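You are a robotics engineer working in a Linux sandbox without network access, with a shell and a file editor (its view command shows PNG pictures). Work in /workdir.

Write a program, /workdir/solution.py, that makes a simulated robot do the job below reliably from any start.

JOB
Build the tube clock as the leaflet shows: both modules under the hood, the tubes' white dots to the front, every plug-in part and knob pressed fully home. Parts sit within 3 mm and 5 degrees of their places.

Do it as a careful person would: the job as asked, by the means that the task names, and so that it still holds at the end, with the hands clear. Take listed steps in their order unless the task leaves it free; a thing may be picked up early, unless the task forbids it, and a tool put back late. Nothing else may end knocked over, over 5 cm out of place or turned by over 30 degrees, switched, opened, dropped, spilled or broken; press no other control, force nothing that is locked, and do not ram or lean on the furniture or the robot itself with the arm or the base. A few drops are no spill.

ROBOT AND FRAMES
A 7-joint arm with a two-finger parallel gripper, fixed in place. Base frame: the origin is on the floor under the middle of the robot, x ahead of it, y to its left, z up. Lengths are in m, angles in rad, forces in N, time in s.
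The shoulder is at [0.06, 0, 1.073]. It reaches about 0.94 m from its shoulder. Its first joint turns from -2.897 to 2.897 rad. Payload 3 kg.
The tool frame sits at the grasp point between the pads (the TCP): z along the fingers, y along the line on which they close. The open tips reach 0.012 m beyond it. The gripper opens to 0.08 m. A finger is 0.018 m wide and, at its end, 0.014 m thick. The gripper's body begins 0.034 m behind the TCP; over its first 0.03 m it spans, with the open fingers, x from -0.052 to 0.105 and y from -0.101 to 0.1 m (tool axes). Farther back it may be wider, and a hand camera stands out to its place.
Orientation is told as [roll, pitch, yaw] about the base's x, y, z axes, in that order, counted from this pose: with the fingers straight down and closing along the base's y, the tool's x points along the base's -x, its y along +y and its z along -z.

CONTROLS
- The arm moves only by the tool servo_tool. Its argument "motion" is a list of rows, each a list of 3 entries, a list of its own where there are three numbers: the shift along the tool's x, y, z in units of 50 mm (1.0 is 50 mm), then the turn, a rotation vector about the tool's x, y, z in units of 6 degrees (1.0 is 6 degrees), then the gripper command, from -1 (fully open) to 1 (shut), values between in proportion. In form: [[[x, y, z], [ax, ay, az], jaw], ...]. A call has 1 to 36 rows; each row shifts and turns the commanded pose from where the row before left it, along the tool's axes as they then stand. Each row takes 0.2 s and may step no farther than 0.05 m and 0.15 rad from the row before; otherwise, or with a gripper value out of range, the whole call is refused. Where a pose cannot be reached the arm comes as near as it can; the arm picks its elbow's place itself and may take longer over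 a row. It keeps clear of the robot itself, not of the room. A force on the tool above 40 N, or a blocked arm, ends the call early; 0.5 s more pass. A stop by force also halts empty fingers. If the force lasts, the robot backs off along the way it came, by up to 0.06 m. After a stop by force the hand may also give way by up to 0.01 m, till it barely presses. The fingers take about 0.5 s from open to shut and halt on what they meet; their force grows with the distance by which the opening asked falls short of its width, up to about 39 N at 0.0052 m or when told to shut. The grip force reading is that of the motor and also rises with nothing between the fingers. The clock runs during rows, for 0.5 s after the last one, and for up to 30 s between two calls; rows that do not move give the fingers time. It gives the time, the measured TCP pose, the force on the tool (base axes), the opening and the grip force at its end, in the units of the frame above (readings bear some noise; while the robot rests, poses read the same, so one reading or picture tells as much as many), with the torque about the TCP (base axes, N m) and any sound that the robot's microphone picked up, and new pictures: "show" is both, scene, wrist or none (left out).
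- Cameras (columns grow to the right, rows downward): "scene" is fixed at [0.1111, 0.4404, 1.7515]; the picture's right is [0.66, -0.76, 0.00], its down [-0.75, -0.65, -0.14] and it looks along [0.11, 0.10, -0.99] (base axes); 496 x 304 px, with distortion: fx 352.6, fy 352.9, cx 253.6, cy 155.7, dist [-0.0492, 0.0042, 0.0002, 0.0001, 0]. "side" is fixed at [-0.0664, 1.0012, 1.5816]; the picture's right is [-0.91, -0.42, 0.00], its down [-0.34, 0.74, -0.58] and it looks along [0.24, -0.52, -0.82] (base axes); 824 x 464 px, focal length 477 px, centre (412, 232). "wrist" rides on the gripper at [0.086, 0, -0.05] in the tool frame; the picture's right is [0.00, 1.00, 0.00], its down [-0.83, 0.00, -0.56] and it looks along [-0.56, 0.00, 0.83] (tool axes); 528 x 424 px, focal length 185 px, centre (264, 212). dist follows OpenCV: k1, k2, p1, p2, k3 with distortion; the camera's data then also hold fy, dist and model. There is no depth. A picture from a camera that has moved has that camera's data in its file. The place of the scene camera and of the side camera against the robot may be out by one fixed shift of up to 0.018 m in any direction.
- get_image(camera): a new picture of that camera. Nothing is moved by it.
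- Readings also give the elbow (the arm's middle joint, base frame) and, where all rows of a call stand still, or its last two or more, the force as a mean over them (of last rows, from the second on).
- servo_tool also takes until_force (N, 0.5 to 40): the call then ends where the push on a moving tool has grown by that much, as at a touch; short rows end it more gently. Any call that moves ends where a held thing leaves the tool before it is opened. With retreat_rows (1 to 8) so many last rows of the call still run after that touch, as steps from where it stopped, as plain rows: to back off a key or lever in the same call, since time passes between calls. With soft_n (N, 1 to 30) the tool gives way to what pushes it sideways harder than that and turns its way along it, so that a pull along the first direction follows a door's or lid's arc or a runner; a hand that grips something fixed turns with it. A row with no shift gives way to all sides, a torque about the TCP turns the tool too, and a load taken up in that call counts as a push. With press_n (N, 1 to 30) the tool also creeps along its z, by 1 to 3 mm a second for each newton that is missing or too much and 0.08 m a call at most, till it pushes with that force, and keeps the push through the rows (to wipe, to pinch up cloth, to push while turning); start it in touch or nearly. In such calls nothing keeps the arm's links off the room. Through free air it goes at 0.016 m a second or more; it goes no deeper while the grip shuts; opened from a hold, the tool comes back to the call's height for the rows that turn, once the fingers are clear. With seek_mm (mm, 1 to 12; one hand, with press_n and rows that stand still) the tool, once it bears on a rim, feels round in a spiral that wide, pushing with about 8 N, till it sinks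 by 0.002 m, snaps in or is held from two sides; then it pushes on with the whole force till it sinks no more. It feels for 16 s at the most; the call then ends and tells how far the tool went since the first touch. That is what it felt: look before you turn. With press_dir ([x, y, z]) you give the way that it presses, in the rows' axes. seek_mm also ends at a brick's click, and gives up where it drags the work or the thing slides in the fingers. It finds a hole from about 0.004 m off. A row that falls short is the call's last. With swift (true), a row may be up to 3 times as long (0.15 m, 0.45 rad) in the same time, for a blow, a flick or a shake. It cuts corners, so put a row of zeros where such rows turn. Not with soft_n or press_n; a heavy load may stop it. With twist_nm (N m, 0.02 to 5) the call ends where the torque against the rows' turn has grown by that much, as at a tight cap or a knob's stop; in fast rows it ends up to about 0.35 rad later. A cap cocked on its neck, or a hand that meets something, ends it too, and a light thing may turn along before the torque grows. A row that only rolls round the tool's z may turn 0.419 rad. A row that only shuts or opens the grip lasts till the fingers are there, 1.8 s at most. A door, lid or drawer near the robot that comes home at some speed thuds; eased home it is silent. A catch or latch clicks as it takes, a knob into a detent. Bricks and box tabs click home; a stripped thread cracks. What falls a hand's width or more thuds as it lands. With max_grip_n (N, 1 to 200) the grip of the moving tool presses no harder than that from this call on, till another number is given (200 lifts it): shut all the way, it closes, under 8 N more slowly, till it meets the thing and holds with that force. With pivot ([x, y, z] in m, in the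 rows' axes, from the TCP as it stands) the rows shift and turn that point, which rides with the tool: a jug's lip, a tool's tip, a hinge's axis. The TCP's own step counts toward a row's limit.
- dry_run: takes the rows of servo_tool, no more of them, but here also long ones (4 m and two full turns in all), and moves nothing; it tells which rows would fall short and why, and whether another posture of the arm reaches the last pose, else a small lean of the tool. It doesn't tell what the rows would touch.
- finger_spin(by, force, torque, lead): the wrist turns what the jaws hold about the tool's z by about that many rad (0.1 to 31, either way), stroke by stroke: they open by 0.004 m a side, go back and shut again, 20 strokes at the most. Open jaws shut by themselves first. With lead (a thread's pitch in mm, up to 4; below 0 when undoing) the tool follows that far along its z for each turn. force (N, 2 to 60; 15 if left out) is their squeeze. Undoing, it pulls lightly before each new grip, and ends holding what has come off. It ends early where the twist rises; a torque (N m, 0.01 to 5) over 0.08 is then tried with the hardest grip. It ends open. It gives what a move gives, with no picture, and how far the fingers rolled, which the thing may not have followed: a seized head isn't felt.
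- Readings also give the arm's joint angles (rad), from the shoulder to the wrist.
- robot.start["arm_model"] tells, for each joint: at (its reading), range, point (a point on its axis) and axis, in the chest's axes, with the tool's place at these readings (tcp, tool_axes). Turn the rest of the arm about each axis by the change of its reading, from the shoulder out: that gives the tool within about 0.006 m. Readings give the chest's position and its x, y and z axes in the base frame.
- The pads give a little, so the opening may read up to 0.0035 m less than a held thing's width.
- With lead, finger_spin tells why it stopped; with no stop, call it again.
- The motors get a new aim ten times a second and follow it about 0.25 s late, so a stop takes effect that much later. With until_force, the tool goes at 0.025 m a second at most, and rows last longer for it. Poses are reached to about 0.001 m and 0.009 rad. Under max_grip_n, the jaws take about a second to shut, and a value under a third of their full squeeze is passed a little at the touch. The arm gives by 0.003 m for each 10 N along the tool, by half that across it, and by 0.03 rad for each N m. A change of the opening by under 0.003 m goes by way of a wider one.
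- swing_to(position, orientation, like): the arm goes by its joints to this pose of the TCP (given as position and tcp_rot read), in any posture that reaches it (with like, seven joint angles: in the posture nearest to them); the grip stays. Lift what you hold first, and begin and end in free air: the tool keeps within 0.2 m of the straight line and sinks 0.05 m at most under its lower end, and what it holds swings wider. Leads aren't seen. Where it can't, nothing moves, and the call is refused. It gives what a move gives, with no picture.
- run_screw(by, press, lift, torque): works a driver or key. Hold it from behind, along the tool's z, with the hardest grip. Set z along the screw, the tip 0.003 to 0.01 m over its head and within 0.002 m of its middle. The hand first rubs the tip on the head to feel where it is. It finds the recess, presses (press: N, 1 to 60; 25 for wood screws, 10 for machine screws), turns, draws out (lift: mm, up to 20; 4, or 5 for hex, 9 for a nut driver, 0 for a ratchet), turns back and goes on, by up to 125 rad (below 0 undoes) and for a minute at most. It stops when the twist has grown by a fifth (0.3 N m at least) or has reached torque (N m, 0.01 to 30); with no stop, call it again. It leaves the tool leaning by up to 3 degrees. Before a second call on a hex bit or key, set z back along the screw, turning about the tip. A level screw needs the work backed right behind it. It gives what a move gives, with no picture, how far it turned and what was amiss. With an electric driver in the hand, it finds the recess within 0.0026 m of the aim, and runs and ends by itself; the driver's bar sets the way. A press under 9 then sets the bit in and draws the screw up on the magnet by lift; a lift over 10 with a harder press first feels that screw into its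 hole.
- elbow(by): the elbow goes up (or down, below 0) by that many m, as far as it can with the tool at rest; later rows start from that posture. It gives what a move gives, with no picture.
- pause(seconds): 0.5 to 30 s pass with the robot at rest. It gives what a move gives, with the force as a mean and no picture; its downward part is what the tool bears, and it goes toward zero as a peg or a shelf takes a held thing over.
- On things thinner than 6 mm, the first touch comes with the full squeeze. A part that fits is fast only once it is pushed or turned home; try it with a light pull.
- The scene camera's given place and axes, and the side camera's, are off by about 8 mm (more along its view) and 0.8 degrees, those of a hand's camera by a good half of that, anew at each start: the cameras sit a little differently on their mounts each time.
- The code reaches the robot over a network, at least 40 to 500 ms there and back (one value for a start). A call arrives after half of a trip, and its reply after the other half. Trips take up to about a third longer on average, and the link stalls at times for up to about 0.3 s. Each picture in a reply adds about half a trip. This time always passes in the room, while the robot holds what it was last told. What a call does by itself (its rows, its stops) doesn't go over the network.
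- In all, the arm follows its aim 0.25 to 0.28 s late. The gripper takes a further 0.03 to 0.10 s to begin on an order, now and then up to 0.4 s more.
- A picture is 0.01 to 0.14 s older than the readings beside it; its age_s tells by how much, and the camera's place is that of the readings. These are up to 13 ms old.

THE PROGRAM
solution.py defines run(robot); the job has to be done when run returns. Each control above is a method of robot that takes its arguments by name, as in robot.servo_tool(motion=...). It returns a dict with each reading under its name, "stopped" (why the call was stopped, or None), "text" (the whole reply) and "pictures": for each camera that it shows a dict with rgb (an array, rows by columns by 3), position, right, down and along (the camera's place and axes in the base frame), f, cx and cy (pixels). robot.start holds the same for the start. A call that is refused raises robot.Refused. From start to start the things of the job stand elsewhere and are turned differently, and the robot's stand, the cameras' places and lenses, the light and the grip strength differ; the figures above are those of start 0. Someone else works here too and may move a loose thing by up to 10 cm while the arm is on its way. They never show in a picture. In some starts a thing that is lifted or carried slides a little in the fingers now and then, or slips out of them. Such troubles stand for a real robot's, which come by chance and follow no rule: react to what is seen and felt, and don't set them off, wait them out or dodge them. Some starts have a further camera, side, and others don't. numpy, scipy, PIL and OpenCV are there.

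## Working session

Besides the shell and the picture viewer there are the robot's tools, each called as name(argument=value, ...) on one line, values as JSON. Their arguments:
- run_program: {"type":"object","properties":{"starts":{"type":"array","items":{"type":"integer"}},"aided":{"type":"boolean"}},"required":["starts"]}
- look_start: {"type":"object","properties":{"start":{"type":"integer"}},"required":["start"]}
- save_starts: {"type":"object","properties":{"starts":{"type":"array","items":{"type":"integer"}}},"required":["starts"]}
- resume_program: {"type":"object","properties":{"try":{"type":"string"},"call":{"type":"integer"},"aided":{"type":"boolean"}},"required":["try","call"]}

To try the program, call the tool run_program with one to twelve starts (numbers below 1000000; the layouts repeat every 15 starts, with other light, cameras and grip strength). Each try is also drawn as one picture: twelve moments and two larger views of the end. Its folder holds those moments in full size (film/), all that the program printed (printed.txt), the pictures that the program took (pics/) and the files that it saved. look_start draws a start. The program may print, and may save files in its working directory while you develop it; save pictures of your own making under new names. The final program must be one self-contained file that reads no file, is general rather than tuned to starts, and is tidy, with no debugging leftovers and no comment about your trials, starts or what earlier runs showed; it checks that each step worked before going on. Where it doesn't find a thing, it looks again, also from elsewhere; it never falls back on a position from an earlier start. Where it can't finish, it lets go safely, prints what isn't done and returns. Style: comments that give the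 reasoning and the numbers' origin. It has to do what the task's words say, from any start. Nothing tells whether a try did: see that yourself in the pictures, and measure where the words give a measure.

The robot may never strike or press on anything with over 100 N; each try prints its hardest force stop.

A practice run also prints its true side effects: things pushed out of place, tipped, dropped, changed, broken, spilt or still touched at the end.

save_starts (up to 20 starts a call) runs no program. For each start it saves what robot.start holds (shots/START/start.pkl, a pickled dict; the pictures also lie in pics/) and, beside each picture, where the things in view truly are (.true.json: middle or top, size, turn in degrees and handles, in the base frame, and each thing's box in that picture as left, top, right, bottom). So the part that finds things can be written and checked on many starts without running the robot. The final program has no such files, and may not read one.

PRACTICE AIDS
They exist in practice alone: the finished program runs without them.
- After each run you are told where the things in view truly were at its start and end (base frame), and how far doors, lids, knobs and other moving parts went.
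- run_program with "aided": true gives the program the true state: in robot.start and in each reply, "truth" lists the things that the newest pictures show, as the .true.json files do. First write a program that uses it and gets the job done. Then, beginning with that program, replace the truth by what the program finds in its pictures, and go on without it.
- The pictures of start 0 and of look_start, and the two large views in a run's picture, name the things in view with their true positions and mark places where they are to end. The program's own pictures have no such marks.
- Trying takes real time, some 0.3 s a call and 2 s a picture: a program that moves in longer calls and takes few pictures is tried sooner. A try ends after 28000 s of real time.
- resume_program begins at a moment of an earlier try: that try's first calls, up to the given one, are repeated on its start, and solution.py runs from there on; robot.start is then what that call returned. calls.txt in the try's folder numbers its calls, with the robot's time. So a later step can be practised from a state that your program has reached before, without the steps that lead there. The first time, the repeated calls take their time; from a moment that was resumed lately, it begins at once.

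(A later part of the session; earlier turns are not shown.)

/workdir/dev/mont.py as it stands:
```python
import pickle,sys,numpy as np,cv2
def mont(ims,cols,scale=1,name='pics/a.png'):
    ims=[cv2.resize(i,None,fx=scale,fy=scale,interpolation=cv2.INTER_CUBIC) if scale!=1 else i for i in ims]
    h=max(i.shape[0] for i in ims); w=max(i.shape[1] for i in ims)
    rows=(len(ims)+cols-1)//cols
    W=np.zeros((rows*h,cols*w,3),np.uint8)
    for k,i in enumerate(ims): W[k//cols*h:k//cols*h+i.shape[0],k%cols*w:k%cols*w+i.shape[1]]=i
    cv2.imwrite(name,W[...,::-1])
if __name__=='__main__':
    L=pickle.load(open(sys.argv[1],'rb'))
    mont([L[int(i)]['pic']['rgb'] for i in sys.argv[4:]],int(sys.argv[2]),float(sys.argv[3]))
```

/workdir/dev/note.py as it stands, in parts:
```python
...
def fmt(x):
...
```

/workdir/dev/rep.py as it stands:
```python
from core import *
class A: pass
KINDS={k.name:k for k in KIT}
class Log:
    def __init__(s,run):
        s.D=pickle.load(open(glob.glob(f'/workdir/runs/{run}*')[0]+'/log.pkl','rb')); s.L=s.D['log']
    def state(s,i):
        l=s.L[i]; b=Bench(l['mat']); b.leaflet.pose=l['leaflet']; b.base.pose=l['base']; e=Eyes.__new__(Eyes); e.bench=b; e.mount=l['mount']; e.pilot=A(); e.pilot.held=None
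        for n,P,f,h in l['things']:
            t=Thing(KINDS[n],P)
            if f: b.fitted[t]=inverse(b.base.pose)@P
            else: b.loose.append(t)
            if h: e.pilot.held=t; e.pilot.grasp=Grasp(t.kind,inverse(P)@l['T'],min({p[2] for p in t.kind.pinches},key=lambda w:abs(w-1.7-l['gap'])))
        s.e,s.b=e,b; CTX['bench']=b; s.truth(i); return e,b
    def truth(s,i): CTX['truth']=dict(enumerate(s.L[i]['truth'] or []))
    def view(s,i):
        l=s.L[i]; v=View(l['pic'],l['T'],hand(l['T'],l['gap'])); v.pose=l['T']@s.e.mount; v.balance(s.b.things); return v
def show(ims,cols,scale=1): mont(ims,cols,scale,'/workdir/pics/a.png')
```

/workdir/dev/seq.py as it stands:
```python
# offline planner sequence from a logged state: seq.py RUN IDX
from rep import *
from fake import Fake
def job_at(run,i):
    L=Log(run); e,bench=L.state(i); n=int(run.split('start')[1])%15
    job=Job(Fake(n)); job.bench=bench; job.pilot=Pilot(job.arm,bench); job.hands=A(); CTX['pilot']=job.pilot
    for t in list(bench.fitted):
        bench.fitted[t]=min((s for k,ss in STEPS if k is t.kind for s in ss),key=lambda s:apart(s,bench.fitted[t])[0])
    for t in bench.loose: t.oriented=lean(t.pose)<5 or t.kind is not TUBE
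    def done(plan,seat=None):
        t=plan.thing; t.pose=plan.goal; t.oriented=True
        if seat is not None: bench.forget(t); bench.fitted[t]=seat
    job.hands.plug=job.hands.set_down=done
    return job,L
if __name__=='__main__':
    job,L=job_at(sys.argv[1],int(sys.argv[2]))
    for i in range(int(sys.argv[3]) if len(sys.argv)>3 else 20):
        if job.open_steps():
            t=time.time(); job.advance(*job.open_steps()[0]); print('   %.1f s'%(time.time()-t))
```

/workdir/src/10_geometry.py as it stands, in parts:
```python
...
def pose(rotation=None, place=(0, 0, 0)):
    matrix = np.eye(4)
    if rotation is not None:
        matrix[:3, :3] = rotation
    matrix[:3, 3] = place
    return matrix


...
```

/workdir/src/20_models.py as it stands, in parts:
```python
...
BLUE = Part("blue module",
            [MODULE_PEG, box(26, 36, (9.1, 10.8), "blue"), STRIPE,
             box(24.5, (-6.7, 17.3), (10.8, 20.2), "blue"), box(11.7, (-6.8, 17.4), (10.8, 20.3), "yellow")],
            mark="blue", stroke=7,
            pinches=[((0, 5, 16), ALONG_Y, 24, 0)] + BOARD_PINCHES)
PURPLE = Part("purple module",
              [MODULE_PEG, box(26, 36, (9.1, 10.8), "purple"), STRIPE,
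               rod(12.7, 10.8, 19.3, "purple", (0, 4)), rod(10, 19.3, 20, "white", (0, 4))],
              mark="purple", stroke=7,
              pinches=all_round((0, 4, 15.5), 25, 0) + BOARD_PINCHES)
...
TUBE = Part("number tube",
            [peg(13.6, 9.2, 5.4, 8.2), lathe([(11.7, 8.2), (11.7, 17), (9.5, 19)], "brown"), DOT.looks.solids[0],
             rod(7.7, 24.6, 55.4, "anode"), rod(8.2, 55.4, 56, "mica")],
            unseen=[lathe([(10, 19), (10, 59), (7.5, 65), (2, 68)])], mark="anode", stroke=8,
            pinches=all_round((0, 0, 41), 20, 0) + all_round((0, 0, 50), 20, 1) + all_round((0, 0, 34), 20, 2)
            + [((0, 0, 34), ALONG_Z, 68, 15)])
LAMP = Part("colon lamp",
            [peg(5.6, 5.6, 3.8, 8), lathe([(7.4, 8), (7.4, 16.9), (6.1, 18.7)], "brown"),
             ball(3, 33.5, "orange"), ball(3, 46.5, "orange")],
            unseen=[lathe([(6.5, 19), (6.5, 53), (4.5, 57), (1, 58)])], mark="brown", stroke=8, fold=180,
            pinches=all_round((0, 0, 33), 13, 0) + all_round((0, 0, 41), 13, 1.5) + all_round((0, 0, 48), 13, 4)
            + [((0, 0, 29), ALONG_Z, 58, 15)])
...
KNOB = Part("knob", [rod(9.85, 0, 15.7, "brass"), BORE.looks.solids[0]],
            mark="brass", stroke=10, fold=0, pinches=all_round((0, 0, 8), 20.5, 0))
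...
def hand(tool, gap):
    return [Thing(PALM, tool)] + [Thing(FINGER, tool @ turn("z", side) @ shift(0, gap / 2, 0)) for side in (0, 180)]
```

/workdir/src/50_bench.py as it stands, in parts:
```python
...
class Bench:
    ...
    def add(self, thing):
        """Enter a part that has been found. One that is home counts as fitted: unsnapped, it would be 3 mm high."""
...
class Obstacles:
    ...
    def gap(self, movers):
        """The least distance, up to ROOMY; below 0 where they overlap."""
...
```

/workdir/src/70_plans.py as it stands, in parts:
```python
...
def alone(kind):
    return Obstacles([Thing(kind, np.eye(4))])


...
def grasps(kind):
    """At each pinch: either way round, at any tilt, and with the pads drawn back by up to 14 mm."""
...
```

```bash
cd /workdir && cat src/30_vision.py; cat dev/ed.py dev/pr.sh
```

```text
# ---------------------------------------------------------------------------
# Vision: pictures are compared with what the models would look like.
# ---------------------------------------------------------------------------

RANDOM = np.random.default_rng(0)


def camera_pose(picture):
    left, _, right = np.linalg.svd(np.c_[picture["right"], picture["down"], picture["along"]])
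    return pose(left @ right, np.asarray(picture["position"]) * 1000)


class View:
    """One picture with its camera; hand holds the gripper's pieces that are in the way."""

    def __init__(self, picture, tool=None, hand=()):
        self.focal = np.array([picture["f"], picture.get("fy", picture["f"])])
        # The given centre counts from the picture's corner, array indices from a pixel's middle.
        self.centre = np.array([picture["cx"], picture["cy"]]) - 0.5
        self.rgb = picture["rgb"].astype(np.float32)
        if "dist" in picture:
            self.rgb = cv2.undistort(self.rgb, self.lens, np.array(picture["dist"], float))
        self.size = np.array(self.rgb.shape[1::-1])
        self.pose = camera_pose(picture)
        self.tool, self.hand = tool, list(hand)
        self.gain = np.full(3, 0.85, np.float32)

    @property
    def eye(self):
        return self.pose[:3, 3]

    @property
    def lens(self):
        return np.array([[self.focal[0], 0, self.centre[0]], [0, self.focal[1], self.centre[1]], [0, 0, 1]])

    def about(self, point, reach):
        """The piece of the picture that shows the space within reach of a point."""
        corners = self.project(point + np.array(list(itertools.product((-reach, reach), repeat=3))))
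        low = np.clip(corners.min(axis=0), 0, self.size - 4).astype(int)
        high = np.clip(corners.max(axis=0), low + 4, self.size).astype(int)
        piece = copy.copy(self)
        piece.rgb, piece.size, piece.centre = self.rgb[low[1]:high[1], low[0]:high[0]], high - low, self.centre - low
        return piece

    def project(self, points):
        local = (points - self.eye) @ self.pose[:3, :3]
        return local[..., :2] / np.maximum(local[..., 2:], 1.0) * self.focal + self.centre

    def rays(self, pixels):
        flat = (pixels - self.centre) / self.focal
        return unit(np.c_[flat, np.ones(len(flat))]) @ self.pose[:3, :3].T

    def contains(self, pixels, border=2):
        return ((pixels >= border) & (pixels <= self.size - 1 - border)).all(axis=-1)

    def grid(self, step):
        return np.stack(np.meshgrid(*(np.arange(step / 2 - 0.5, n, step) for n in self.size)), axis=-1)

    def sample(self, pixels):
        x, y = np.moveaxis(pixels.astype(np.float32), -1, 0)
        return cv2.remap(self.rgb, x, y, cv2.INTER_LINEAR, borderMode=cv2.BORDER_REPLICATE)

    def trace(self, pixels, things):
        """Depth, thing number, solid number, paint number and normal at some pixels."""
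        rays = self.rays(pixels)
        depth, normal = np.full(len(rays), np.inf), np.zeros((len(rays), 3))
        owner, solid, paint = np.full((3, len(rays)), -1)
        for i, thing in enumerate(list(things) + self.hand):
            shape, rotation = thing.kind.looks, thing.pose[:3, :3]
            near = passing(self.eye, rays, apply(thing.pose, shape.middle), shape.radius)
            if len(near):
                reach, number, facing = shape.cast(apply(inverse(thing.pose), self.eye), rays[near] @ rotation)
                first = reach < depth[near]
                near = near[first]
                depth[near], owner[near], solid[near] = reach[first], i, number[first]
                paint[near] = thing.kind.paints[number[first]]
                normal[near] = facing[first] @ rotation.T
        return depth, owner, solid, paint, normal

    def balance(self, things):
        """Take the light's colour and the exposure from the mat and the table."""
        grid = self.grid(12).reshape(-1, 2)
        paint, normal = self.trace(grid, things)[3:]
        seen = self.sample(grid[None])[0]
        for names in (["mat"], ["mat", "table"]):
            plain = np.isin(paint, [PAINT_NUMBER[name] for name in names]) & (normal[:, 2] > 0.9)
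            if plain.sum() >= 40:
                self.gain = np.median(seen[plain] / shade(paint[plain], normal[plain]), axis=0)
                return


def shade(paint, normal):
    """The colour of paints on faces with these normals. The light comes from above."""
    up = np.clip(normal[..., 2:], -0.5, 1)
    return PAINT_SIDE[paint] + (PAINT_TOP[paint] - PAINT_SIDE[paint]) * up


class Evidence:
    """For each pixel of a view: how much better a paint explains it than the known things do."""

    def __init__(self, view, things):
        self.view = view
        step = 2 if view.size.prod() > 40000 else 1  # every other pixel does for a large picture
        grid = view.grid(step)
        depth, _, _, paint, normal = view.trace(grid.reshape(-1, 2), things)

        def full(values):
            image = values.reshape(*grid.shape[:2], -1).astype(np.float32)
            return cv2.resize(image, None, fx=step, fy=step)[:view.size[1], :view.size[0]]

        self.depth = full(np.minimum(depth, 5000))
        self.seen = self.tone(cv2.GaussianBlur(view.rgb, (0, 0), 0.6))
        # Shadows darken what is known by much more than anything brightens it.
        odd = self.mismatch(self.tone(full(shade(paint, normal)) * view.gain), 0.6, 0.25)
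        self.odd = np.where(full(paint < 0) > 0, 0.5, odd)
        # The leaflet's print has all colours, so it speaks for nothing.
        self.free, self.fits = 1 - full(paint == PAINT_NUMBER["paper"]), {}
        for thing in things:
            if thing.kind in KIT and thing.kind is not HOOD:
                self.explain(thing)

    def tone(self, colour):
        """Logarithms make light a sum; the offset keeps grain in dark colours from counting much."""
        return np.log(np.minimum(colour, 255) + 20 * self.view.gain).astype(np.float32)

    def mismatch(self, expected, darker, brighter):
        """0 for the expected colour, near 1 for one that is off in hue or by more than the light's leeway."""
        change = self.seen - expected
        light = change.mean(axis=2)
        # Sheen and shade change a strong colour's hue more than a grey's.
        hue = change.var(axis=2) / (0.055 + 0.3 * expected.std(axis=-1)) ** 2
        return 1 - np.exp(-hue - np.square(np.square(light / np.where(light < 0, darker, brighter))))

    def favour(self, paint):
        if paint not in self.fits:
            shades = self.tone(np.linspace(PAINT_SIDE[paint], PAINT_TOP[paint], 3) * self.view.gain)
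            self.fits[paint] = np.min([self.mismatch(tone, 0.45, 0.45) for tone in shades], axis=0)
        # A pixel that is not the background's speaks for a part even where its paint is off.
        return (self.odd * 1.15 - 0.15 - self.fits[paint] * 0.85) * self.free

    def explain(self, thing):
        """Keep the pixels of a thing that has been found from speaking for another."""
        corners = self.view.project(apply(thing.pose, thing.kind.body.points))
        if np.ptp(corners, axis=0).max() < 300:  # else it is beside or behind the camera
            cv2.fillConvexPoly(self.free, cv2.convexHull(np.round(corners).astype(np.int32)), 0)

    def locate(self, scaled):
        """Pixel numbers of points given as column, row and 1, times depth; and whether they are in sight."""
        depth = np.maximum(scaled[2], 1)
        x, y = scaled[0] / depth, scaled[1] / depth
        width, height = self.view.size
        inside = (x > 0) & (x < width - 1) & (y > 0) & (y < height - 1) & (depth > 20)
        index = np.where(inside, np.rint(y) * width + np.rint(x), 0).astype(np.int32)
        stretch = 1 + ((x - self.view.centre[0]) ** 2 + (y - self.view.centre[1]) ** 2) / self.view.focal[0] ** 2
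        return index, inside & (depth * np.sqrt(stretch) < self.depth.ravel()[index] + 4)

    @property
    def projection(self):
        return self.view.lens @ inverse(self.view.pose)[:3]


class Scorer:
    """Rates poses of one kind of thing by the colours that its surface would cover in the pictures."""

    def __init__(self, kind, evidences, count=200):
        points, self.normals, paints, self.areas = kind.skin(count)
        self.kind, self.evidences, self.small = kind, evidences, kind.body.radius < 50
        self.points = np.c_[points, np.ones(len(points))].T.astype(np.float32)
        self.heights = (points * self.normals).sum(axis=1)
        used, self.layer = np.unique(paints, return_inverse=True)
        self.favours = [np.array([evidence.favour(paint).ravel() for paint in used]) for evidence in evidences]

    def rate(self, poses):
        """For each pose, the area that speaks for it less that against it, and the area in sight.

        Areas count as large as they show: in mm2 at a distance of 150 mm.
        """
        merit, sight = np.zeros((2, len(poses)))
        for evidence, favour in zip(self.evidences, self.favours):
            eye = np.einsum("nij,ni->nj", poses[:, :3, :3], evidence.view.eye - poses[:, :3, 3])
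            distance = np.linalg.norm(eye - self.kind.body.middle, axis=1)[:, None]
            facing = (eye @ self.normals.T - self.heights) / distance * (150 / distance if self.small else 1) ** 2
            index, seen = evidence.locate((evidence.projection @ poses).astype(np.float32).swapaxes(0, 1) @ self.points)
            side = ((eye - self.kind.body.middle) @ SIDES.T).argmax(axis=1)
            area = np.maximum(facing, 0) * self.areas[side] * seen
            merit += (area * favour[self.layer, index]).sum(axis=1)
            sight += area.sum(axis=1)
        return merit, sight

    def quality(self, place):
        """Near 1 where the thing is, near -1 where it is not, near 0 out of sight."""
        merit, sight = self.rate(place[None])
        return merit[0] / (sight[0] + 50)

    def climb(self, poses, spread, axes=np.eye(3), rounds=14, keep=60, budget=720, mend=lambda poses: poses):
        """The best pose. Each of the best guesses is varied by itself; fewer stay in from round to round.

        spread gives the first variation as shifts (mm) and turns (degrees) along the axes.
        mend makes impossible poses possible.
        """
        poses = mend(poses)
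        middle, merits = self.kind.body.middle, self.rate(poses)[0]
        for scale, count in zip(np.geomspace(1, 0.15, rounds), np.geomspace(keep, 3, rounds).astype(int)):
            best = np.argsort(-merits)[:count]
            poses, merits, brood = poses[best], merits[best], budget // count
            young = np.repeat(poses, brood, axis=0)
            # Varying only some of the six numbers at a time succeeds more often.
            change = RANDOM.normal(size=(len(young), 6)) * (RANDOM.random((len(young), 6)) < 0.6) * spread * scale
            centres = young[:, :3, :3] @ middle + young[:, :3, 3] + change[:, :3] @ axes.T
            turns = Rotation.from_rotvec(change[:, 3:] @ axes.T, degrees=True).as_matrix() @ young[:, :3, :3]
            young = mend(poses_at(turns, middle, centres))
            rated = self.rate(young)[0]
            heirs = rated.reshape(-1, brood).argmax(axis=1) + np.arange(len(poses)) * brood
            better = rated[heirs] > merits
            poses[better], merits[better] = young[heirs[better]], rated[heirs[better]]
        return poses[merits.argmax()]


def poses_at(rotations, point=np.zeros(3), places=0):
    """Poses with these rotations that bring a point of the thing to these places."""
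    poses = np.tile(np.eye(4), (len(rotations), 1, 1))
    poses[:, :3, :3], poses[:, :3, 3] = rotations, places - (rotations @ point[..., None])[..., 0]
    return poses


def yaws(degrees):
    return Rotation.from_rotvec(np.outer(degrees, UP), degrees=True).as_matrix()


def resting(kind, count):
    """Random orientations of a part: a third upright, a third on a face of its hull, a third anyhow."""
    hull, third = kind.hull, count // 3
    normals = hull.surface(1.5)[1]
    down = np.vstack([np.tile(-UP, (third, 1)), normals[RANDOM.integers(len(normals), size=third)],
                      unit(RANDOM.normal(size=(count - 2 * third, 3)))])
    axis = unit(np.cross(down, -UP) + [1e-6, 0, 0])
    tipped = Rotation.from_rotvec(axis * np.arccos(np.clip(-down[:, 2:], -1, 1))).as_matrix()
    return yaws(RANDOM.uniform(0, 360, count)) @ tipped


class Edges:
    """Points on a thing's visible edges, and where one picture shows each of them."""

    def __init__(self, view, thing, things, reach):
        self.view, self.thing = view, thing
        self.spread(things)
        self.target, self.weight = np.zeros((0, 2)), np.zeros(0)
        if len(self.points):
            self.search(reach)

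    def spread(self, things):
        """Choose the points: on outlines and creases, unhidden, with unlike colours on their sides."""
        view, thing, shape = self.view, self.thing, self.thing.kind.looks
        facing = np.einsum("eki,ei->ek", shape.sides,
                           apply(inverse(thing.pose), view.eye) - shape.ends[:, 0]) > 0
        crease = (shape.sides[:, 0] * shape.sides[:, 1]).sum(axis=1) < 0.8
        drawn = (facing[:, 0] != facing[:, 1]) | (facing.all(axis=1) & crease)
        ends, owner = shape.ends[drawn], shape.owner[drawn]
        length = np.linalg.norm(ends[:, 1] - ends[:, 0], axis=1)
        distance = np.linalg.norm(apply(thing.pose, ends.mean(axis=1)) - view.eye, axis=1)
        # A point every 2 pixels, but no more than 60 on one edge.
        count = np.minimum(length * view.focal[0] / np.maximum(distance, 60) / 2, 60)
        mark = np.arange(0.5, count.sum())
        edge = np.searchsorted(np.cumsum(count), mark)
        share = (np.cumsum(count)[edge] - mark) / count[edge]
        along = unit(ends[edge, 1] - ends[edge, 0])
        points = ends[edge, 0] + along * (share * length[edge])[:, None]
        pixels = view.project(apply(thing.pose, points))
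        tangent = view.project(apply(thing.pose, points + 0.2 * along)) - pixels
        keep = view.contains(pixels, 5) & (np.linalg.norm(tangent, axis=1) > 0.02)
        points, pixels, owner = points[keep], pixels[keep], owner[edge][keep]
        across = unit(tangent[keep]) @ np.array([[0, 1], [-1, 0]])

        steps = np.array([-1.4, -0.15, 0.15, 1.4])
        probes = pixels[:, None] + steps[:, None] * across[:, None]
        depth, hit, solid, paint, normal = (column.reshape(len(points), 4, *column.shape[1:])
                                            for column in view.trace(probes.reshape(-1, 2), things))
        own = (hit == things.index(thing)) & (solid == owner[:, None])
        own &= np.abs(depth - np.linalg.norm(apply(thing.pose, points) - view.eye, axis=1)[:, None]) < 4
        colour = np.minimum(shade(paint, normal) * view.gain, 255)
        step = colour[:, 2] - colour[:, 1]
        wide = colour[:, 3] - colour[:, 0]
        # Where a second edge lies within a pixel and a half, the two blur into one.
        alone = np.linalg.norm(wide - step, axis=1) < 0.6 * np.linalg.norm(step, axis=1)
        keep = (own[:, 1:3].any(axis=1) & alone & (paint >= 0).all(axis=1) & (hit < len(things)).all(axis=1)
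                & (np.linalg.norm(step, axis=1) > 14 * view.gain.mean()))
        self.points, self.pixels, self.across = points[keep], pixels[keep], across[keep]
        self.step, self.owner = step[keep], owner[keep]

    def search(self, reach):
        """Look across each edge, reach pixels either way, for the expected change of colour."""
        offsets = np.arange(-reach - 1.5, reach + 1.75, 0.5)
        line = self.pixels[:, None] + offsets[:, None] * self.across[:, None]
        beside = 0.8 * self.across[:, None, ::-1] * [1, -1]
        profile = sum(self.view.sample(line + k * beside) for k in (-1, 0, 1)) / 3
        change = profile[:, 4:] - profile[:, :-4]
        offsets = offsets[2:-2]
        rise = (change * unit(self.step)[:, None]).sum(axis=2)
        likeness = np.clip(rise / (np.linalg.norm(change, axis=2) + 3), 0, 1)
        expected = np.linalg.norm(self.step, axis=1)
        inner = rise[:, 1:-1]
        peak = (inner >= rise[:, :-2]) & (inner > rise[:, 2:])
        merit = (np.minimum(inner, 1.2 * expected[:, None]) * likeness[:, 1:-1] ** 2 * peak
                 * np.exp(-0.5 * (offsets[1:-1] / reach) ** 2))
        best, rows = merit.argmax(axis=1) + 1, np.arange(len(merit))
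        before, top, after = (rise[rows, best + k] for k in (-1, 0, 1))
        vertex = 0.25 * (before - after) / np.minimum(before - 2 * top + after, -1e-6)
        self.target = self.pixels + (offsets[best] + np.clip(vertex, -0.25, 0.25))[:, None] * self.across
        found = merit.max(axis=1) > np.maximum(0.15 * expected, 5)
        # Grain moves a faint edge more than a strong one.
        self.weight = found / (0.25 + 5 / np.maximum(top, 1))

    def misfit(self):
        """Pixels from the model's edges, as they lie now, to those seen."""
        return ((self.view.project(apply(self.thing.pose, self.points)) - self.target) * self.across).sum(axis=1)


def adjust(views, subjects, things, place, spread, reaches):
    """Find the numbers at which place(numbers) makes the subjects' edges match the pictures.

    spread is how far each number is believed to be from zero beforehand. Gives the numbers
    and the share of the edge points that are found within a pixel.
    """
    spread = np.asarray(spread, float)
    numbers = np.zeros(len(spread))
    for reach in reaches:
        place(numbers)
        edges = [Edges(view, subject, things, reach) for view in views for subject in subjects]
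        # Neighbouring points share their errors; about four of them count as one.
        weight = np.concatenate([e.weight for e in edges]) / 2
        if np.count_nonzero(weight) < 8:
            return numbers, 0.0

        def misfit(trial):
            place(trial)
            return np.concatenate([e.misfit() for e in edges])

        error = misfit(numbers)
        slope = np.array([misfit(numbers + 0.01 * row) - error for row in np.eye(len(spread))]).T / 0.01
        change = np.zeros(len(spread))
        for tolerance in np.geomspace(reach, max(1.0, reach / 4), 5):
            trust = weight ** 2 / (1 + ((error + slope @ change) / tolerance) ** 2) ** 2
            change = -np.linalg.solve((slope.T * trust) @ slope + np.diag(spread ** -2),
                                      (slope.T * trust) @ error + numbers / spread ** 2)
        numbers = numbers + change
    return numbers, float(np.mean((np.abs(misfit(numbers)) < 1) & (weight > 0)))
def edit(p,*pairs):
    p='/workdir/src/'+p; s=open(p).read()
    for a,b in pairs:
        assert a in s,(p,a)
        s=s.replace(a,b)
    open(p,'w').write(s)
def between(p,a,b,new):
    p='/workdir/src/'+p; s=open(p).read(); i=s.index(a); j=s.index(b,i) if b else len(s); open(p,'w').write(s[:i]+new+s[j:])
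#!/bin/bash
# pr.sh RUNDIR-glob [grep pattern]
for d in $(ls -d runs/$1*/); do echo "## $d"; grep -E "${2:-.}" $d/notes.txt | sed -e 's/  */ /g' | cut -c1-${3:-190}; done
```

```bash
cd /workdir/dev && export OMP_NUM_THREADS=1 && cat core.py fake.py t5.py | head -90; cat > t8.py <<'E'
from seq import *
# which grasps are sound, per kind
for kind in (LAMP,TUBE,BLUE,PURPLE,KNOB):
    print(kind.name)
    seen=set()
    for g in grasps(kind):
        y=g.pose[:3,1]
        if abs(abs(y[1])-1)>1e-6 and abs(abs(y[0])-1)>1e-6: continue
        if kind in (LAMP,TUBE,KNOB) and y[1]<0.99: continue
        if kind in (BLUE,PURPLE) and (y.sum()<0 or g.tilt>1): continue
        if g.tilt>61: continue
        if kind in (LAMP,TUBE,KNOB) and round(g.tilt) not in (0,45): continue
        k=(tuple(np.round(g.pose[:3,3])),round(g.tilt),g.width)
        if k in seen or g.pose[0,2]<-0.01: continue
        seen.add(k)
        print('  ',fmt(g.pose[:3,3]),'tilt %.0f w %.1f cost %.1f wob %.1f'%(g.tilt,g.width,g.cost,g.wobble),'gap %.1f'%alone(kind).gap(hand(g.pose,g.width+1.5)), len(g.contact))
E
python3 t8.py | head -220
```

```text
import pickle,sys,glob,time,json
sys.path.insert(0,'/workdir/dev')
from mont import mont
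for _f in sorted(glob.glob('/workdir/src/*.py'))+['/workdir/dev/note.py']: exec(compile(open(_f).read(),_f,'exec'))
np.set_printoptions(precision=2,suppress=True,linewidth=160)
def overlay(view,things,subjects,centre,r,s,reach=2,gain=1.0):
    c=np.round(view.project(np.array(centre,float))).astype(int) if len(centre)==3 else np.array(centre)
    rx,ry=(r,r) if np.isscalar(r) else r
    A=np.array([[s,0,-(c[0]-rx)*s],[0,s,-(c[1]-ry)*s]],float)
    im=cv2.warpAffine(np.clip(view.rgb/view.gain*gain,0,255).astype(np.uint8),A,(int(2*rx*s),int(2*ry*s)),flags=cv2.INTER_CUBIC)
    for t in subjects:
        e=Edges(view,t,things,reach)
        if not len(e.points): continue
        m=e.misfit()
        for p,w,d in zip(e.pixels,e.weight,m):
            q=A@np.r_[p,1]; cv2.circle(im,(int(q[0]*16),int(q[1]*16)),int(16*max(.6,s/5)),(0,255,0) if w>0 and abs(d)<.7 else (255,0,0),-1,cv2.LINE_AA,4)
    return im[::-1,::-1].copy()
def ortho(view,M,us,vs,z,s,plane='uv'):
    U,V=np.meshgrid(np.arange(us[0],us[1],1/s),np.arange(vs[1],vs[0],-1/s))
    P=np.dstack([U,V,0*U+z]) if plane=='uv' else np.dstack([U,0*U+z,V]) if plane=='uz' else np.dstack([0*U+z,U,V])
    px=view.project(apply(M,P)).astype('f4')
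    im=np.clip(cv2.remap(view.rgb,px[...,0],px[...,1],cv2.INTER_CUBIC)/view.gain,0,255).astype(np.uint8)
    for u in range(int(np.ceil(us[0]/10))*10,int(us[1]),10):
        x=int(round((u-us[0])*s)); cv2.line(im,(x,0),(x,5),(255,255,0)); cv2.putText(im,str(u),(x-8,16),0,.33,(255,255,0))
    for v in range(int(np.ceil(vs[0]/10))*10,int(vs[1]),10):
        y=int(round((vs[1]-v)*s)); cv2.line(im,(0,y),(5,y),(255,255,0)); cv2.putText(im,str(v),(7,y+3),0,.33,(255,255,0))
    return im
# offline stand-in for the robot: kinematics only
from core import *
class Fake:
    class Refused(Exception): pass
    def __init__(s,n):
        s.start=pickle.load(open(f'/workdir/shots/{n}/start.pkl','rb')); s.K=Kinematics(s.start); s.q=np.array(s.start['joint angles']); s.T=tool_pose(s.start); s.gap=.08; s.calls=0; s.t=0
        s.start['truth']=list({(t['name'],tuple(t['centre'])):t for f in glob.glob(f'/workdir/shots/{n}/pics/*.true.json') for t in json.load(open(f))['things']}.values())
    def reply(s):
        s.calls+=1
        return dict(s.start,position=s.T[:3,3]/1000,tcp_rot=Rotation.from_matrix((s.T@DOWN)[:3,:3]).as_euler('xyz'),finger_gap=s.gap,**{'joint angles':s.q})
    def swing_to(s,position,orientation,like):
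        s.T=tool_pose(dict(position=position,tcp_rot=orientation)); s.t+=.9+np.abs(s.q-like).max()/.75; s.q=np.array(like)
        if s.verbose: print('swing',s.T[:3,3].round(),s.q)
        return s.reply()
    verbose=False
    def servo_tool(s,motion,**k):
        for a,b,j in motion:
            s.T=s.T@twist(np.r_[np.array(a)*50,np.array(b)*6]); s.q=s.K.solve(s.q,s.T); s.gap=(1-j)*.04; s.t+=.2
        return s.reply()
from seq import *
job,L=job_at('017_start8',50); b=job.bench
for t in b.loose: note(t)
t=[t for t in b.loose if t.kind is BLUE][0]; P=Planner(job.pilot,t)
import collections
res=[]
for g in grasps(BLUE):
    tool=t.pose@g.pose
    if lean(tool@DOWN)<80 and g.is_clean:
        h=hand(tool,g.width+8); gaps={o.kind.name:round(Obstacles([o]).gap(h),1) for o in (b.mat,b.holders)}
        res.append((min(gaps.values()),fmt(g.pose[:3,3]),g.width,round(g.tilt),round(lean(tool@DOWN)),gaps,bool(P.visit(t.pose,g,-1.5))))
for r in sorted(res,key=lambda r:-r[0])[:14]: print(r)
ims=[overlay(L.view(i),b.things,[t,b.holders],t.middle,(50,50),3) for i in (7,8,9)]; show(ims,3)
colon lamp
   (0 0 33) tilt 45 w 13.0 cost 5.6 wob 1.1 gap 0.8 183
   (-1.4 0 34.4) tilt 45 w 13.0 cost 6.1 wob 1.2 gap 0.8 179
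   (-2.8 0 35.8) tilt 45 w 13.0 cost 6.6 wob 1.3 gap 0.8 168
   (-4.2 0 37.2) tilt 45 w 13.0 cost 7.1 wob 1.4 gap 0.8 156
   (-5.7 0 38.7) tilt 45 w 13.0 cost 7.6 wob 1.5 gap 0.8 138
   (-7.1 0 40.1) tilt 45 w 13.0 cost 8.1 wob 1.8 gap 0.8 119
   (-8.5 0 41.5) tilt 45 w 13.0 cost 8.6 wob 2.1 gap 0.8 98
   (-9.9 0 42.9) tilt 45 w 13.0 cost 9.1 wob 2.7 gap 0.8 72
   (0 0 33) tilt 0 w 13.0 cost 0.0 wob 1.3 gap 0.8 175
   (0 0 35) tilt 0 w 13.0 cost 0.5 wob 1.4 gap 0.8 176
   (0 0 37) tilt 0 w 13.0 cost 1.0 wob 1.5 gap 0.8 179
   (0 0 39) tilt 0 w 13.0 cost 1.5 wob 1.5 gap 0.8 179
   (0 0 41) tilt 0 w 13.0 cost 2.0 wob 1.6 gap 0.8 176
   (0 0 43) tilt 0 w 13.0 cost 2.5 wob 1.7 gap 0.8 173
   (0 0 45) tilt 0 w 13.0 cost 3.0 wob 1.9 gap 0.8 159
   (0 0 47) tilt 0 w 13.0 cost 3.5 wob 2.1 gap 0.8 142
   (0 0 41) tilt 45 w 13.0 cost 7.1 wob 1.4 gap 0.8 179
   (-1.4 0 42.4) tilt 45 w 13.0 cost 7.6 wob 1.5 gap 0.8 172
   (-2.8 0 43.8) tilt 45 w 13.0 cost 8.1 wob 1.6 gap 0.8 162
   (-4.2 0 45.2) tilt 45 w 13.0 cost 8.6 wob 1.8 gap 0.8 147
   (-5.7 0 46.7) tilt 45 w 13.0 cost 9.1 wob 2.0 gap 0.8 127
   (-7.1 0 48.1) tilt 45 w 13.0 cost 9.6 wob 2.3 gap 0.8 108
   (-8.5 0 49.5) tilt 45 w 13.0 cost 10.1 wob 2.7 gap 0.8 89
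   (-9.9 0 50.9) tilt 45 w 13.0 cost 10.6 wob 3.5 gap 0.8 65
   (0 0 49) tilt 0 w 13.0 cost 3.5 wob 2.4 gap 0.8 130
   (0 0 51) tilt 0 w 13.0 cost 4.0 wob 2.6 gap 0.8 117
   (0 0 53) tilt 0 w 13.0 cost 4.5 wob 3.0 gap 0.8 101
   (0 0 55) tilt 0 w 13.0 cost 5.0 wob 3.4 gap 0.8 88
   (0 0 48) tilt 45 w 13.0 cost 9.6 wob 2.0 gap 0.8 138
   (-1.4 0 49.4) tilt 45 w 13.0 cost 10.1 wob 2.1 gap 0.8 133
   (-2.8 0 50.8) tilt 45 w 13.0 cost 10.6 wob 2.3 gap 0.8 120
   (-4.2 0 52.2) tilt 45 w 13.0 cost 11.1 wob 2.5 gap 0.8 108
   (-5.7 0 53.7) tilt 45 w 13.0 cost 11.6 wob 2.8 gap 0.8 94
   (-7.1 0 55.1) tilt 45 w 13.0 cost 12.1 wob 3.5 gap 0.8 66
   (-8.5 0 56.5) tilt 45 w 13.0 cost 12.6 wob 4.3 gap 0.8 49
   (-9.9 0 57.9) tilt 45 w 13.0 cost 13.1 wob 5.8 gap 0.8 28
   (0 0 48) tilt 0 w 13.0 cost 4.0 wob 2.2 gap 0.8 137
   (0 0 50) tilt 0 w 13.0 cost 4.5 wob 2.5 gap 0.8 124
   (0 0 52) tilt 0 w 13.0 cost 5.0 wob 2.8 gap 0.8 107
   (0 0 54) tilt 0 w 13.0 cost 5.5 wob 3.2 gap 0.8 92
   (0 0 56) tilt 0 w 13.0 cost 6.0 wob 3.7 gap 0.8 80
   (0 0 58) tilt 0 w 13.0 cost 6.5 wob 4.3 gap 0.8 63
   (0 0 60) tilt 0 w 13.0 cost 7.0 wob 5.1 gap 0.8 45
   (0 0 62) tilt 0 w 13.0 cost 7.5 wob 6.2 gap 0.8 35
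number tube
   (0 0 41) tilt 45 w 20.0 cost 5.6 wob 1.4 gap 0.7 212
   (-1.4 0 42.4) tilt 45 w 20.0 cost 6.1 wob 1.5 gap 0.7 206
   (-2.8 0 43.8) tilt 45 w 20.0 cost 6.6 wob 1.6 gap 0.7 198
   (-4.2 0 45.2) tilt 45 w 20.0 cost 7.1 wob 1.7 gap 0.7 179
   (-5.7 0 46.7) tilt 45 w 20.0 cost 7.6 wob 1.8 gap 0.7 160
   (-7.1 0 48.1) tilt 45 w 20.0 cost 8.1 wob 2.0 gap 0.7 140
   (-8.5 0 49.5) tilt 45 w 20.0 cost 8.6 wob 2.4 gap 0.7 111
   (-9.9 0 50.9) tilt 45 w 20.0 cost 9.1 wob 3.0 gap 0.7 83
   (0 0 41) tilt 0 w 20.0 cost 0.0 wob 1.6 gap 0.7 204
   (0 0 43) tilt 0 w 20.0 cost 0.5 wob 1.7 gap 0.7 218
   (0 0 45) tilt 0 w 20.0 cost 1.0 wob 1.7 gap 0.7 211
   (0 0 47) tilt 0 w 20.0 cost 1.5 wob 1.8 gap 0.7 211
   (0 0 49) tilt 0 w 20.0 cost 2.0 wob 1.9 gap 0.7 204
   (0 0 51) tilt 0 w 20.0 cost 2.5 wob 2.0 gap 0.7 191
   (0 0 53) tilt 0 w 20.0 cost 3.0 wob 2.3 gap 0.7 174
   (0 0 55) tilt 0 w 20.0 cost 3.5 wob 2.5 gap 0.7 156
   (0 0 50) tilt 45 w 20.0 cost 6.6 wob 1.8 gap 0.7 191
   (-1.4 0 51.4) tilt 45 w 20.0 cost 7.1 wob 1.9 gap 0.7 183
   (-2.8 0 52.8) tilt 45 w 20.0 cost 7.6 wob 2.0 gap 0.7 174
   (-4.2 0 54.2) tilt 45 w 20.0 cost 8.1 wob 2.2 gap 0.7 155
   (-5.7 0 55.7) tilt 45 w 20.0 cost 8.6 wob 2.4 gap 0.7 132
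   (-7.1 0 57.1) tilt 45 w 20.0 cost 9.1 wob 2.6 gap 0.7 108
   (-8.5 0 58.5) tilt 45 w 20.0 cost 9.6 wob 3.2 gap 0.8 88
   (-9.9 0 59.9) tilt 45 w 20.0 cost 10.1 wob 3.9 gap 0.8 63
   (0 0 50) tilt 0 w 20.0 cost 1.0 wob 1.9 gap 0.7 199
   (0 0 52) tilt 0 w 20.0 cost 1.5 wob 2.1 gap 0.7 184
   (0 0 54) tilt 0 w 20.0 cost 2.0 wob 2.4 gap 0.7 163
   (0 0 56) tilt 0 w 20.0 cost 2.5 wob 2.6 gap 0.7 147
   (0 0 58) tilt 0 w 20.0 cost 3.0 wob 2.9 gap 0.7 127
   (0 0 60) tilt 0 w 20.0 cost 3.5 wob 3.3 gap 0.7 106
   (0 0 62) tilt 0 w 20.0 cost 4.0 wob 3.8 gap 0.8 89
   (0 0 64) tilt 0 w 20.0 cost 4.5 wob 4.2 gap 0.8 77
   (0 0 34) tilt 45 w 20.0 cost 7.6 wob 1.2 gap 0.7 209
   (-1.4 0 35.4) tilt 45 w 20.0 cost 8.1 wob 1.2 gap 0.7 204
   (-2.8 0 36.8) tilt 45 w 20.0 cost 8.6 wob 1.3 gap 0.7 194
   (-4.2 0 38.2) tilt 45 w 20.0 cost 9.1 wob 1.4 gap 0.7 180
   (-5.7 0 39.7) tilt 45 w 20.0 cost 9.6 wob 1.5 gap 0.7 161
   (-7.1 0 41.1) tilt 45 w 20.0 cost 10.1 wob 1.7 gap 0.7 139
   (-8.5 0 42.5) tilt 45 w 20.0 cost 10.6 wob 2.1 gap 0.7 110
   (-9.9 0 43.9) tilt 45 w 20.0 cost 11.1 wob 2.4 gap 0.7 91
   (0 0 34) tilt 0 w 20.0 cost 2.0 wob 1.3 gap -3.0 209
   (0 0 36) tilt 0 w 20.0 cost 2.5 wob 1.4 gap -1.0 213
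   (0 0 38) tilt 0 w 20.0 cost 3.0 wob 1.5 gap 0.7 219
   (0 0 40) tilt 0 w 20.0 cost 3.5 wob 1.6 gap 0.7 203
   (0 0 42) tilt 0 w 20.0 cost 4.0 wob 1.7 gap 0.7 212
   (0 0 44) tilt 0 w 20.0 cost 4.5 wob 1.7 gap 0.7 216
   (0 0 46) tilt 0 w 20.0 cost 5.0 wob 1.8 gap 0.7 209
   (0 0 48) tilt 0 w 20.0 cost 5.5 wob 1.9 gap 0.7 209
blue module
   (0 5 16) tilt 0 w 24.0 cost 0.0 wob 0.9 gap -0.2 421
   (0 5 18) tilt 0 w 24.0 cost 0.5 wob 0.9 gap -0.2 421
   (0 5 20) tilt 0 w 24.0 cost 1.0 wob 0.9 gap -0.2 421
   (0 5 22) tilt 0 w 24.0 cost 1.5 wob 1.0 gap -0.2 291
   (0 5 24) tilt 0 w 24.0 cost 2.0 wob 1.0 gap 0.4 158
   (0 5 26) tilt 0 w 24.0 cost 2.5 wob 1.1 gap 0.4 129
   (0 5 28) tilt 0 w 24.0 cost 3.0 wob 1.1 gap 0.4 92
   (0 5 30) tilt 0 w 24.0 cost 3.5 wob 1.1 gap 0.4 61
   (0 4 15) tilt 0 w 26.0 cost 1.0 wob 0.9 gap 0.8 205
   (0 4 17) tilt 0 w 26.0 cost 1.5 wob 0.9 gap 0.8 205
   (0 4 19) tilt 0 w 26.0 cost 2.0 wob 0.9 gap 0.8 205
   (0 4 21) tilt 0 w 26.0 cost 2.5 wob 0.9 gap 0.8 205
   (0 4 23) tilt 0 w 26.0 cost 3.0 wob 1.0 gap 0.8 150
   (0 4 25) tilt 0 w 26.0 cost 3.5 wob 1.1 gap 1.5 119
   (0 4 27) tilt 0 w 26.0 cost 4.0 wob 1.1 gap 1.5 87
   (0 4 29) tilt 0 w 26.0 cost 4.5 wob 1.1 gap 1.5 55
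   (0 -2 15) tilt 0 w 26.0 cost 3.0 wob 1.0 gap 0.7 180
   (0 -2 17) tilt 0 w 26.0 cost 3.5 wob 1.0 gap 0.7 180
   (0 -2 19) tilt 0 w 26.0 cost 4.0 wob 1.0 gap 0.7 180
   (0 -2 21) tilt 0 w 26.0 cost 4.5 wob 1.0 gap 0.7 180
   (0 -2 23) tilt 0 w 26.0 cost 5.0 wob 1.2 gap 0.7 123
   (0 -2 25) tilt 0 w 26.0 cost 5.5 wob 1.3 gap 1.5 97
   (0 -2 27) tilt 0 w 26.0 cost 6.0 wob 1.4 gap 1.5 70
   (0 -2 29) tilt 0 w 26.0 cost 6.5 wob 1.5 gap 1.5 43
   (0 10 15) tilt 0 w 26.0 cost 3.0 wob 1.0 gap 0.7 196
   (0 10 17) tilt 0 w 26.0 cost 3.5 wob 1.0 gap 0.7 196
   (0 10 19) tilt 0 w 26.0 cost 4.0 wob 1.0 gap 0.7 196
   (0 10 21) tilt 0 w 26.0 cost 4.5 wob 1.0 gap 0.7 196
   (0 10 23) tilt 0 w 26.0 cost 5.0 wob 1.1 gap 0.7 140
   (0 10 25) tilt 0 w 26.0 cost 5.5 wob 1.1 gap 1.5 111
   (0 10 27) tilt 0 w 26.0 cost 6.0 wob 1.2 gap 1.5 81
   (0 10 29) tilt 0 w 26.0 cost 6.5 wob 1.2 gap 1.5 51
   (0 -8 12) tilt 0 w 26.0 cost 8.0 wob 1.0 gap 0.8 130
   (0 -8 14) tilt 0 w 26.0 cost 8.5 wob 1.0 gap 0.8 130
   (0 -8 16) tilt 0 w 26.0 cost 9.0 wob 1.0 gap 0.8 130
   (0 -8 18) tilt 0 w 26.0 cost 9.5 wob 1.0 gap 0.8 130
   (0 -8 20) tilt 0 w 26.0 cost 10.0 wob 1.0 gap 0.8 130
   (0 -8 22) tilt 0 w 26.0 cost 10.5 wob 1.1 gap 0.8 96
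   (0 -8 24) tilt 0 w 26.0 cost 11.0 wob 1.8 gap 1.2 64
   (0 -8 26) tilt 0 w 26.0 cost 11.5 wob 2.1 gap 1.5 48
   (0 0 10) tilt 0 w 36.0 cost 10.0 wob 1.0 gap 0.8 145
   (0 0 12) tilt 0 w 36.0 cost 10.5 wob 1.0 gap 0.8 145
   (0 0 14) tilt 0 w 36.0 cost 11.0 wob 1.0 gap 0.8 145
   (0 0 16) tilt 0 w 36.0 cost 11.5 wob 1.0 gap 0.8 145
   (0 0 18) tilt 0 w 36.0 cost 12.0 wob 1.0 gap 0.8 145
   (0 0 20) tilt 0 w 36.0 cost 12.5 wob 1.0 gap 0.8 145
   (0 0 22) tilt 0 w 36.0 cost 13.0 wob 1.0 gap 0.8 112
   (0 0 24) tilt 0 w 36.0 cost 13.5 wob 240.0 gap 1.2 1
purple module
   (0 4 15.5) tilt 0 w 25.0 cost 0.0 wob 1.0 gap 0.2 164
   (0 4 17.5) tilt 0 w 25.0 cost 0.5 wob 1.0 gap 0.2 164
   (0 4 19.5) tilt 0 w 25.0 cost 1.0 wob 1.0 gap 0.2 164
   (0 4 21.5) tilt 0 w 25.0 cost 1.5 wob 1.0 gap 0.2 130
   (0 4 23.5) tilt 0 w 25.0 cost 2.0 wob 1.5 gap 0.5 83
   (0 4 25.5) tilt 0 w 25.0 cost 2.5 wob 1.6 gap 0.5 70
   (0 4 27.5) tilt 0 w 25.0 cost 3.0 wob 1.7 gap 0.5 45
   (0 4 29.5) tilt 0 w 25.0 cost 3.5 wob 1.8 gap 0.5 26
   (0 4 15) tilt 0 w 26.0 cost 1.0 wob 1.0 gap 0.8 124
   (0 4 17) tilt 0 w 26.0 cost 1.5 wob 1.0 gap 0.8 124
   (0 4 19) tilt 0 w 26.0 cost 2.0 wob 1.0 gap 0.8 124
   (0 4 21) tilt 0 w 26.0 cost 2.5 wob 1.0 gap 0.8 124
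   (0 4 23) tilt 0 w 26.0 cost 3.0 wob 1.7 gap 0.8 71
   (0 4 25) tilt 0 w 26.0 cost 3.5 wob 1.9 gap 1.0 54
   (0 4 27) tilt 0 w 26.0 cost 4.0 wob 2.1 gap 1.0 38
   (0 4 29) tilt 0 w 26.0 cost 4.5 wob 2.4 gap 1.0 20
   (0 -2 15) tilt 0 w 26.0 cost 3.0 wob 1.0 gap 0.7 116
   (0 -2 17) tilt 0 w 26.0 cost 3.5 wob 1.0 gap 0.7 116
   (0 -2 19) tilt 0 w 26.0 cost 4.0 wob 1.0 gap 0.7 116
   (0 -2 21) tilt 0 w 26.0 cost 4.5 wob 1.0 gap 0.7 116
   (0 -2 23) tilt 0 w 26.0 cost 5.0 wob 1.8 gap 0.7 58
   (0 -2 25) tilt 0 w 26.0 cost 5.5 wob 2.1 gap 1.0 44
   (0 -2 27) tilt 0 w 26.0 cost 6.0 wob 2.5 gap 1.0 31
   (0 -2 29) tilt 0 w 26.0 cost 6.5 wob 3.0 gap 1.0 17
   (0 10 15) tilt 0 w 26.0 cost 3.0 wob 1.0 gap 0.7 109
   (0 10 17) tilt 0 w 26.0 cost 3.5 wob 1.0 gap 0.7 109
   (0 10 19) tilt 0 w 26.0 cost 4.0 wob 1.0 gap 0.7 109
   (0 10 21) tilt 0 w 26.0 cost 4.5 wob 1.0 gap 0.7 109
   (0 10 23) tilt 0 w 26.0 cost 5.0 wob 1.8 gap 0.7 58
   (0 10 25) tilt 0 w 26.0 cost 5.5 wob 2.1 gap 1.0 46
   (0 10 27) tilt 0 w 26.0 cost 6.0 wob 2.4 gap 1.0 31
   (0 10 29) tilt 0 w 26.0 cost 6.5 wob 3.0 gap 1.0 17
   (0 -8 12) tilt 0 w 26.0 cost 8.0 wob 1.0 gap 0.8 76
   (0 -8 14) tilt 0 w 26.0 cost 8.5 wob 1.0 gap 0.8 76
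   (0 -8 16) tilt 0 w 26.0 cost 9.0 wob 1.0 gap 0.8 76
   (0 -8 18) tilt 0 w 26.0 cost 9.5 wob 1.0 gap 0.8 76
   (0 -8 20) tilt 0 w 26.0 cost 10.0 wob 1.0 gap 0.8 76
   (0 -8 22) tilt 0 w 26.0 cost 10.5 wob 1.1 gap 0.8 42
   (0 -8 24) tilt 0 w 26.0 cost 11.0 wob 2.7 gap 1.2 11
   (0 -8 26) tilt 0 w 26.0 cost 11.5 wob 4.6 gap 1.2 7
   (0 0 10) tilt 0 w 36.0 cost 10.0 wob 1.1 gap 0.8 67
   (0 0 12) tilt 0 w 36.0 cost 10.5 wob 1.1 gap 0.8 67
   (0 0 14) tilt 0 w 36.0 cost 11.0 wob 1.1 gap 0.8 67
   (0 0 16) tilt 0 w 36.0 cost 11.5 wob 1.1 gap 0.8 67
   (0 0 18) tilt 0 w 36.0 cost 12.0 wob 1.1 gap 0.8 67
   (0 0 20) tilt 0 w 36.0 cost 12.5 wob 1.1 gap 0.8 67
   (0 0 22) tilt 0 w 36.0 cost 13.0 wob 1.1 gap 0.8 34
   (0 0 24) tilt 0 w 36.0 cost 13.5 wob 240.0 gap 1.2 1
knob
   (0 0 8) tilt 45 w 20.5 cost 5.6 wob 0.9 gap 1.1 116
   (-1.4 0 9.4) tilt 45 w 20.5 cost 6.1 wob 0.9 gap 1.1 116
   (-2.8 0 10.8) tilt 45 w 20.5 cost 6.6 wob 0.9 gap 1.1 116
   (-4.2 0 12.2) tilt 45 w 20.5 cost 7.1 wob 1.0 gap 1.1 109
   (-5.7 0 13.7) tilt 45 w 20.5 cost 7.6 wob 1.0 gap 1.1 95
   (-7.1 0 15.1) tilt 45 w 20.5 cost 8.1 wob 1.2 gap 1.1 75
   (-8.5 0 16.5) tilt 45 w 20.5 cost 8.6 wob 1.6 gap 1.1 58
   (-9.9 0 17.9) tilt 45 w 20.5 cost 9.1 wob 1.8 gap 1.1 37
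   (0 0 8) tilt 0 w 20.5 cost 0.0 wob 1.2 gap 1.1 116
   (0 0 10) tilt 0 w 20.5 cost 0.5 wob 1.2 gap 1.1 116
   (0 0 12) tilt 0 w 20.5 cost 1.0 wob 1.2 gap 1.1 113
   (0 0 14) tilt 0 w 20.5 cost 1.5 wob 1.3 gap 1.1 98
   (0 0 16) tilt 0 w 20.5 cost 2.0 wob 1.4 gap 1.1 85
   (0 0 18) tilt 0 w 20.5 cost 2.5 wob 1.6 gap 1.1 73
   (0 0 20) tilt 0 w 20.5 cost 3.0 wob 1.9 gap 1.1 60
   (0 0 22) tilt 0 w 20.5 cost 3.5 wob 2.1 gap 1.1 41
```

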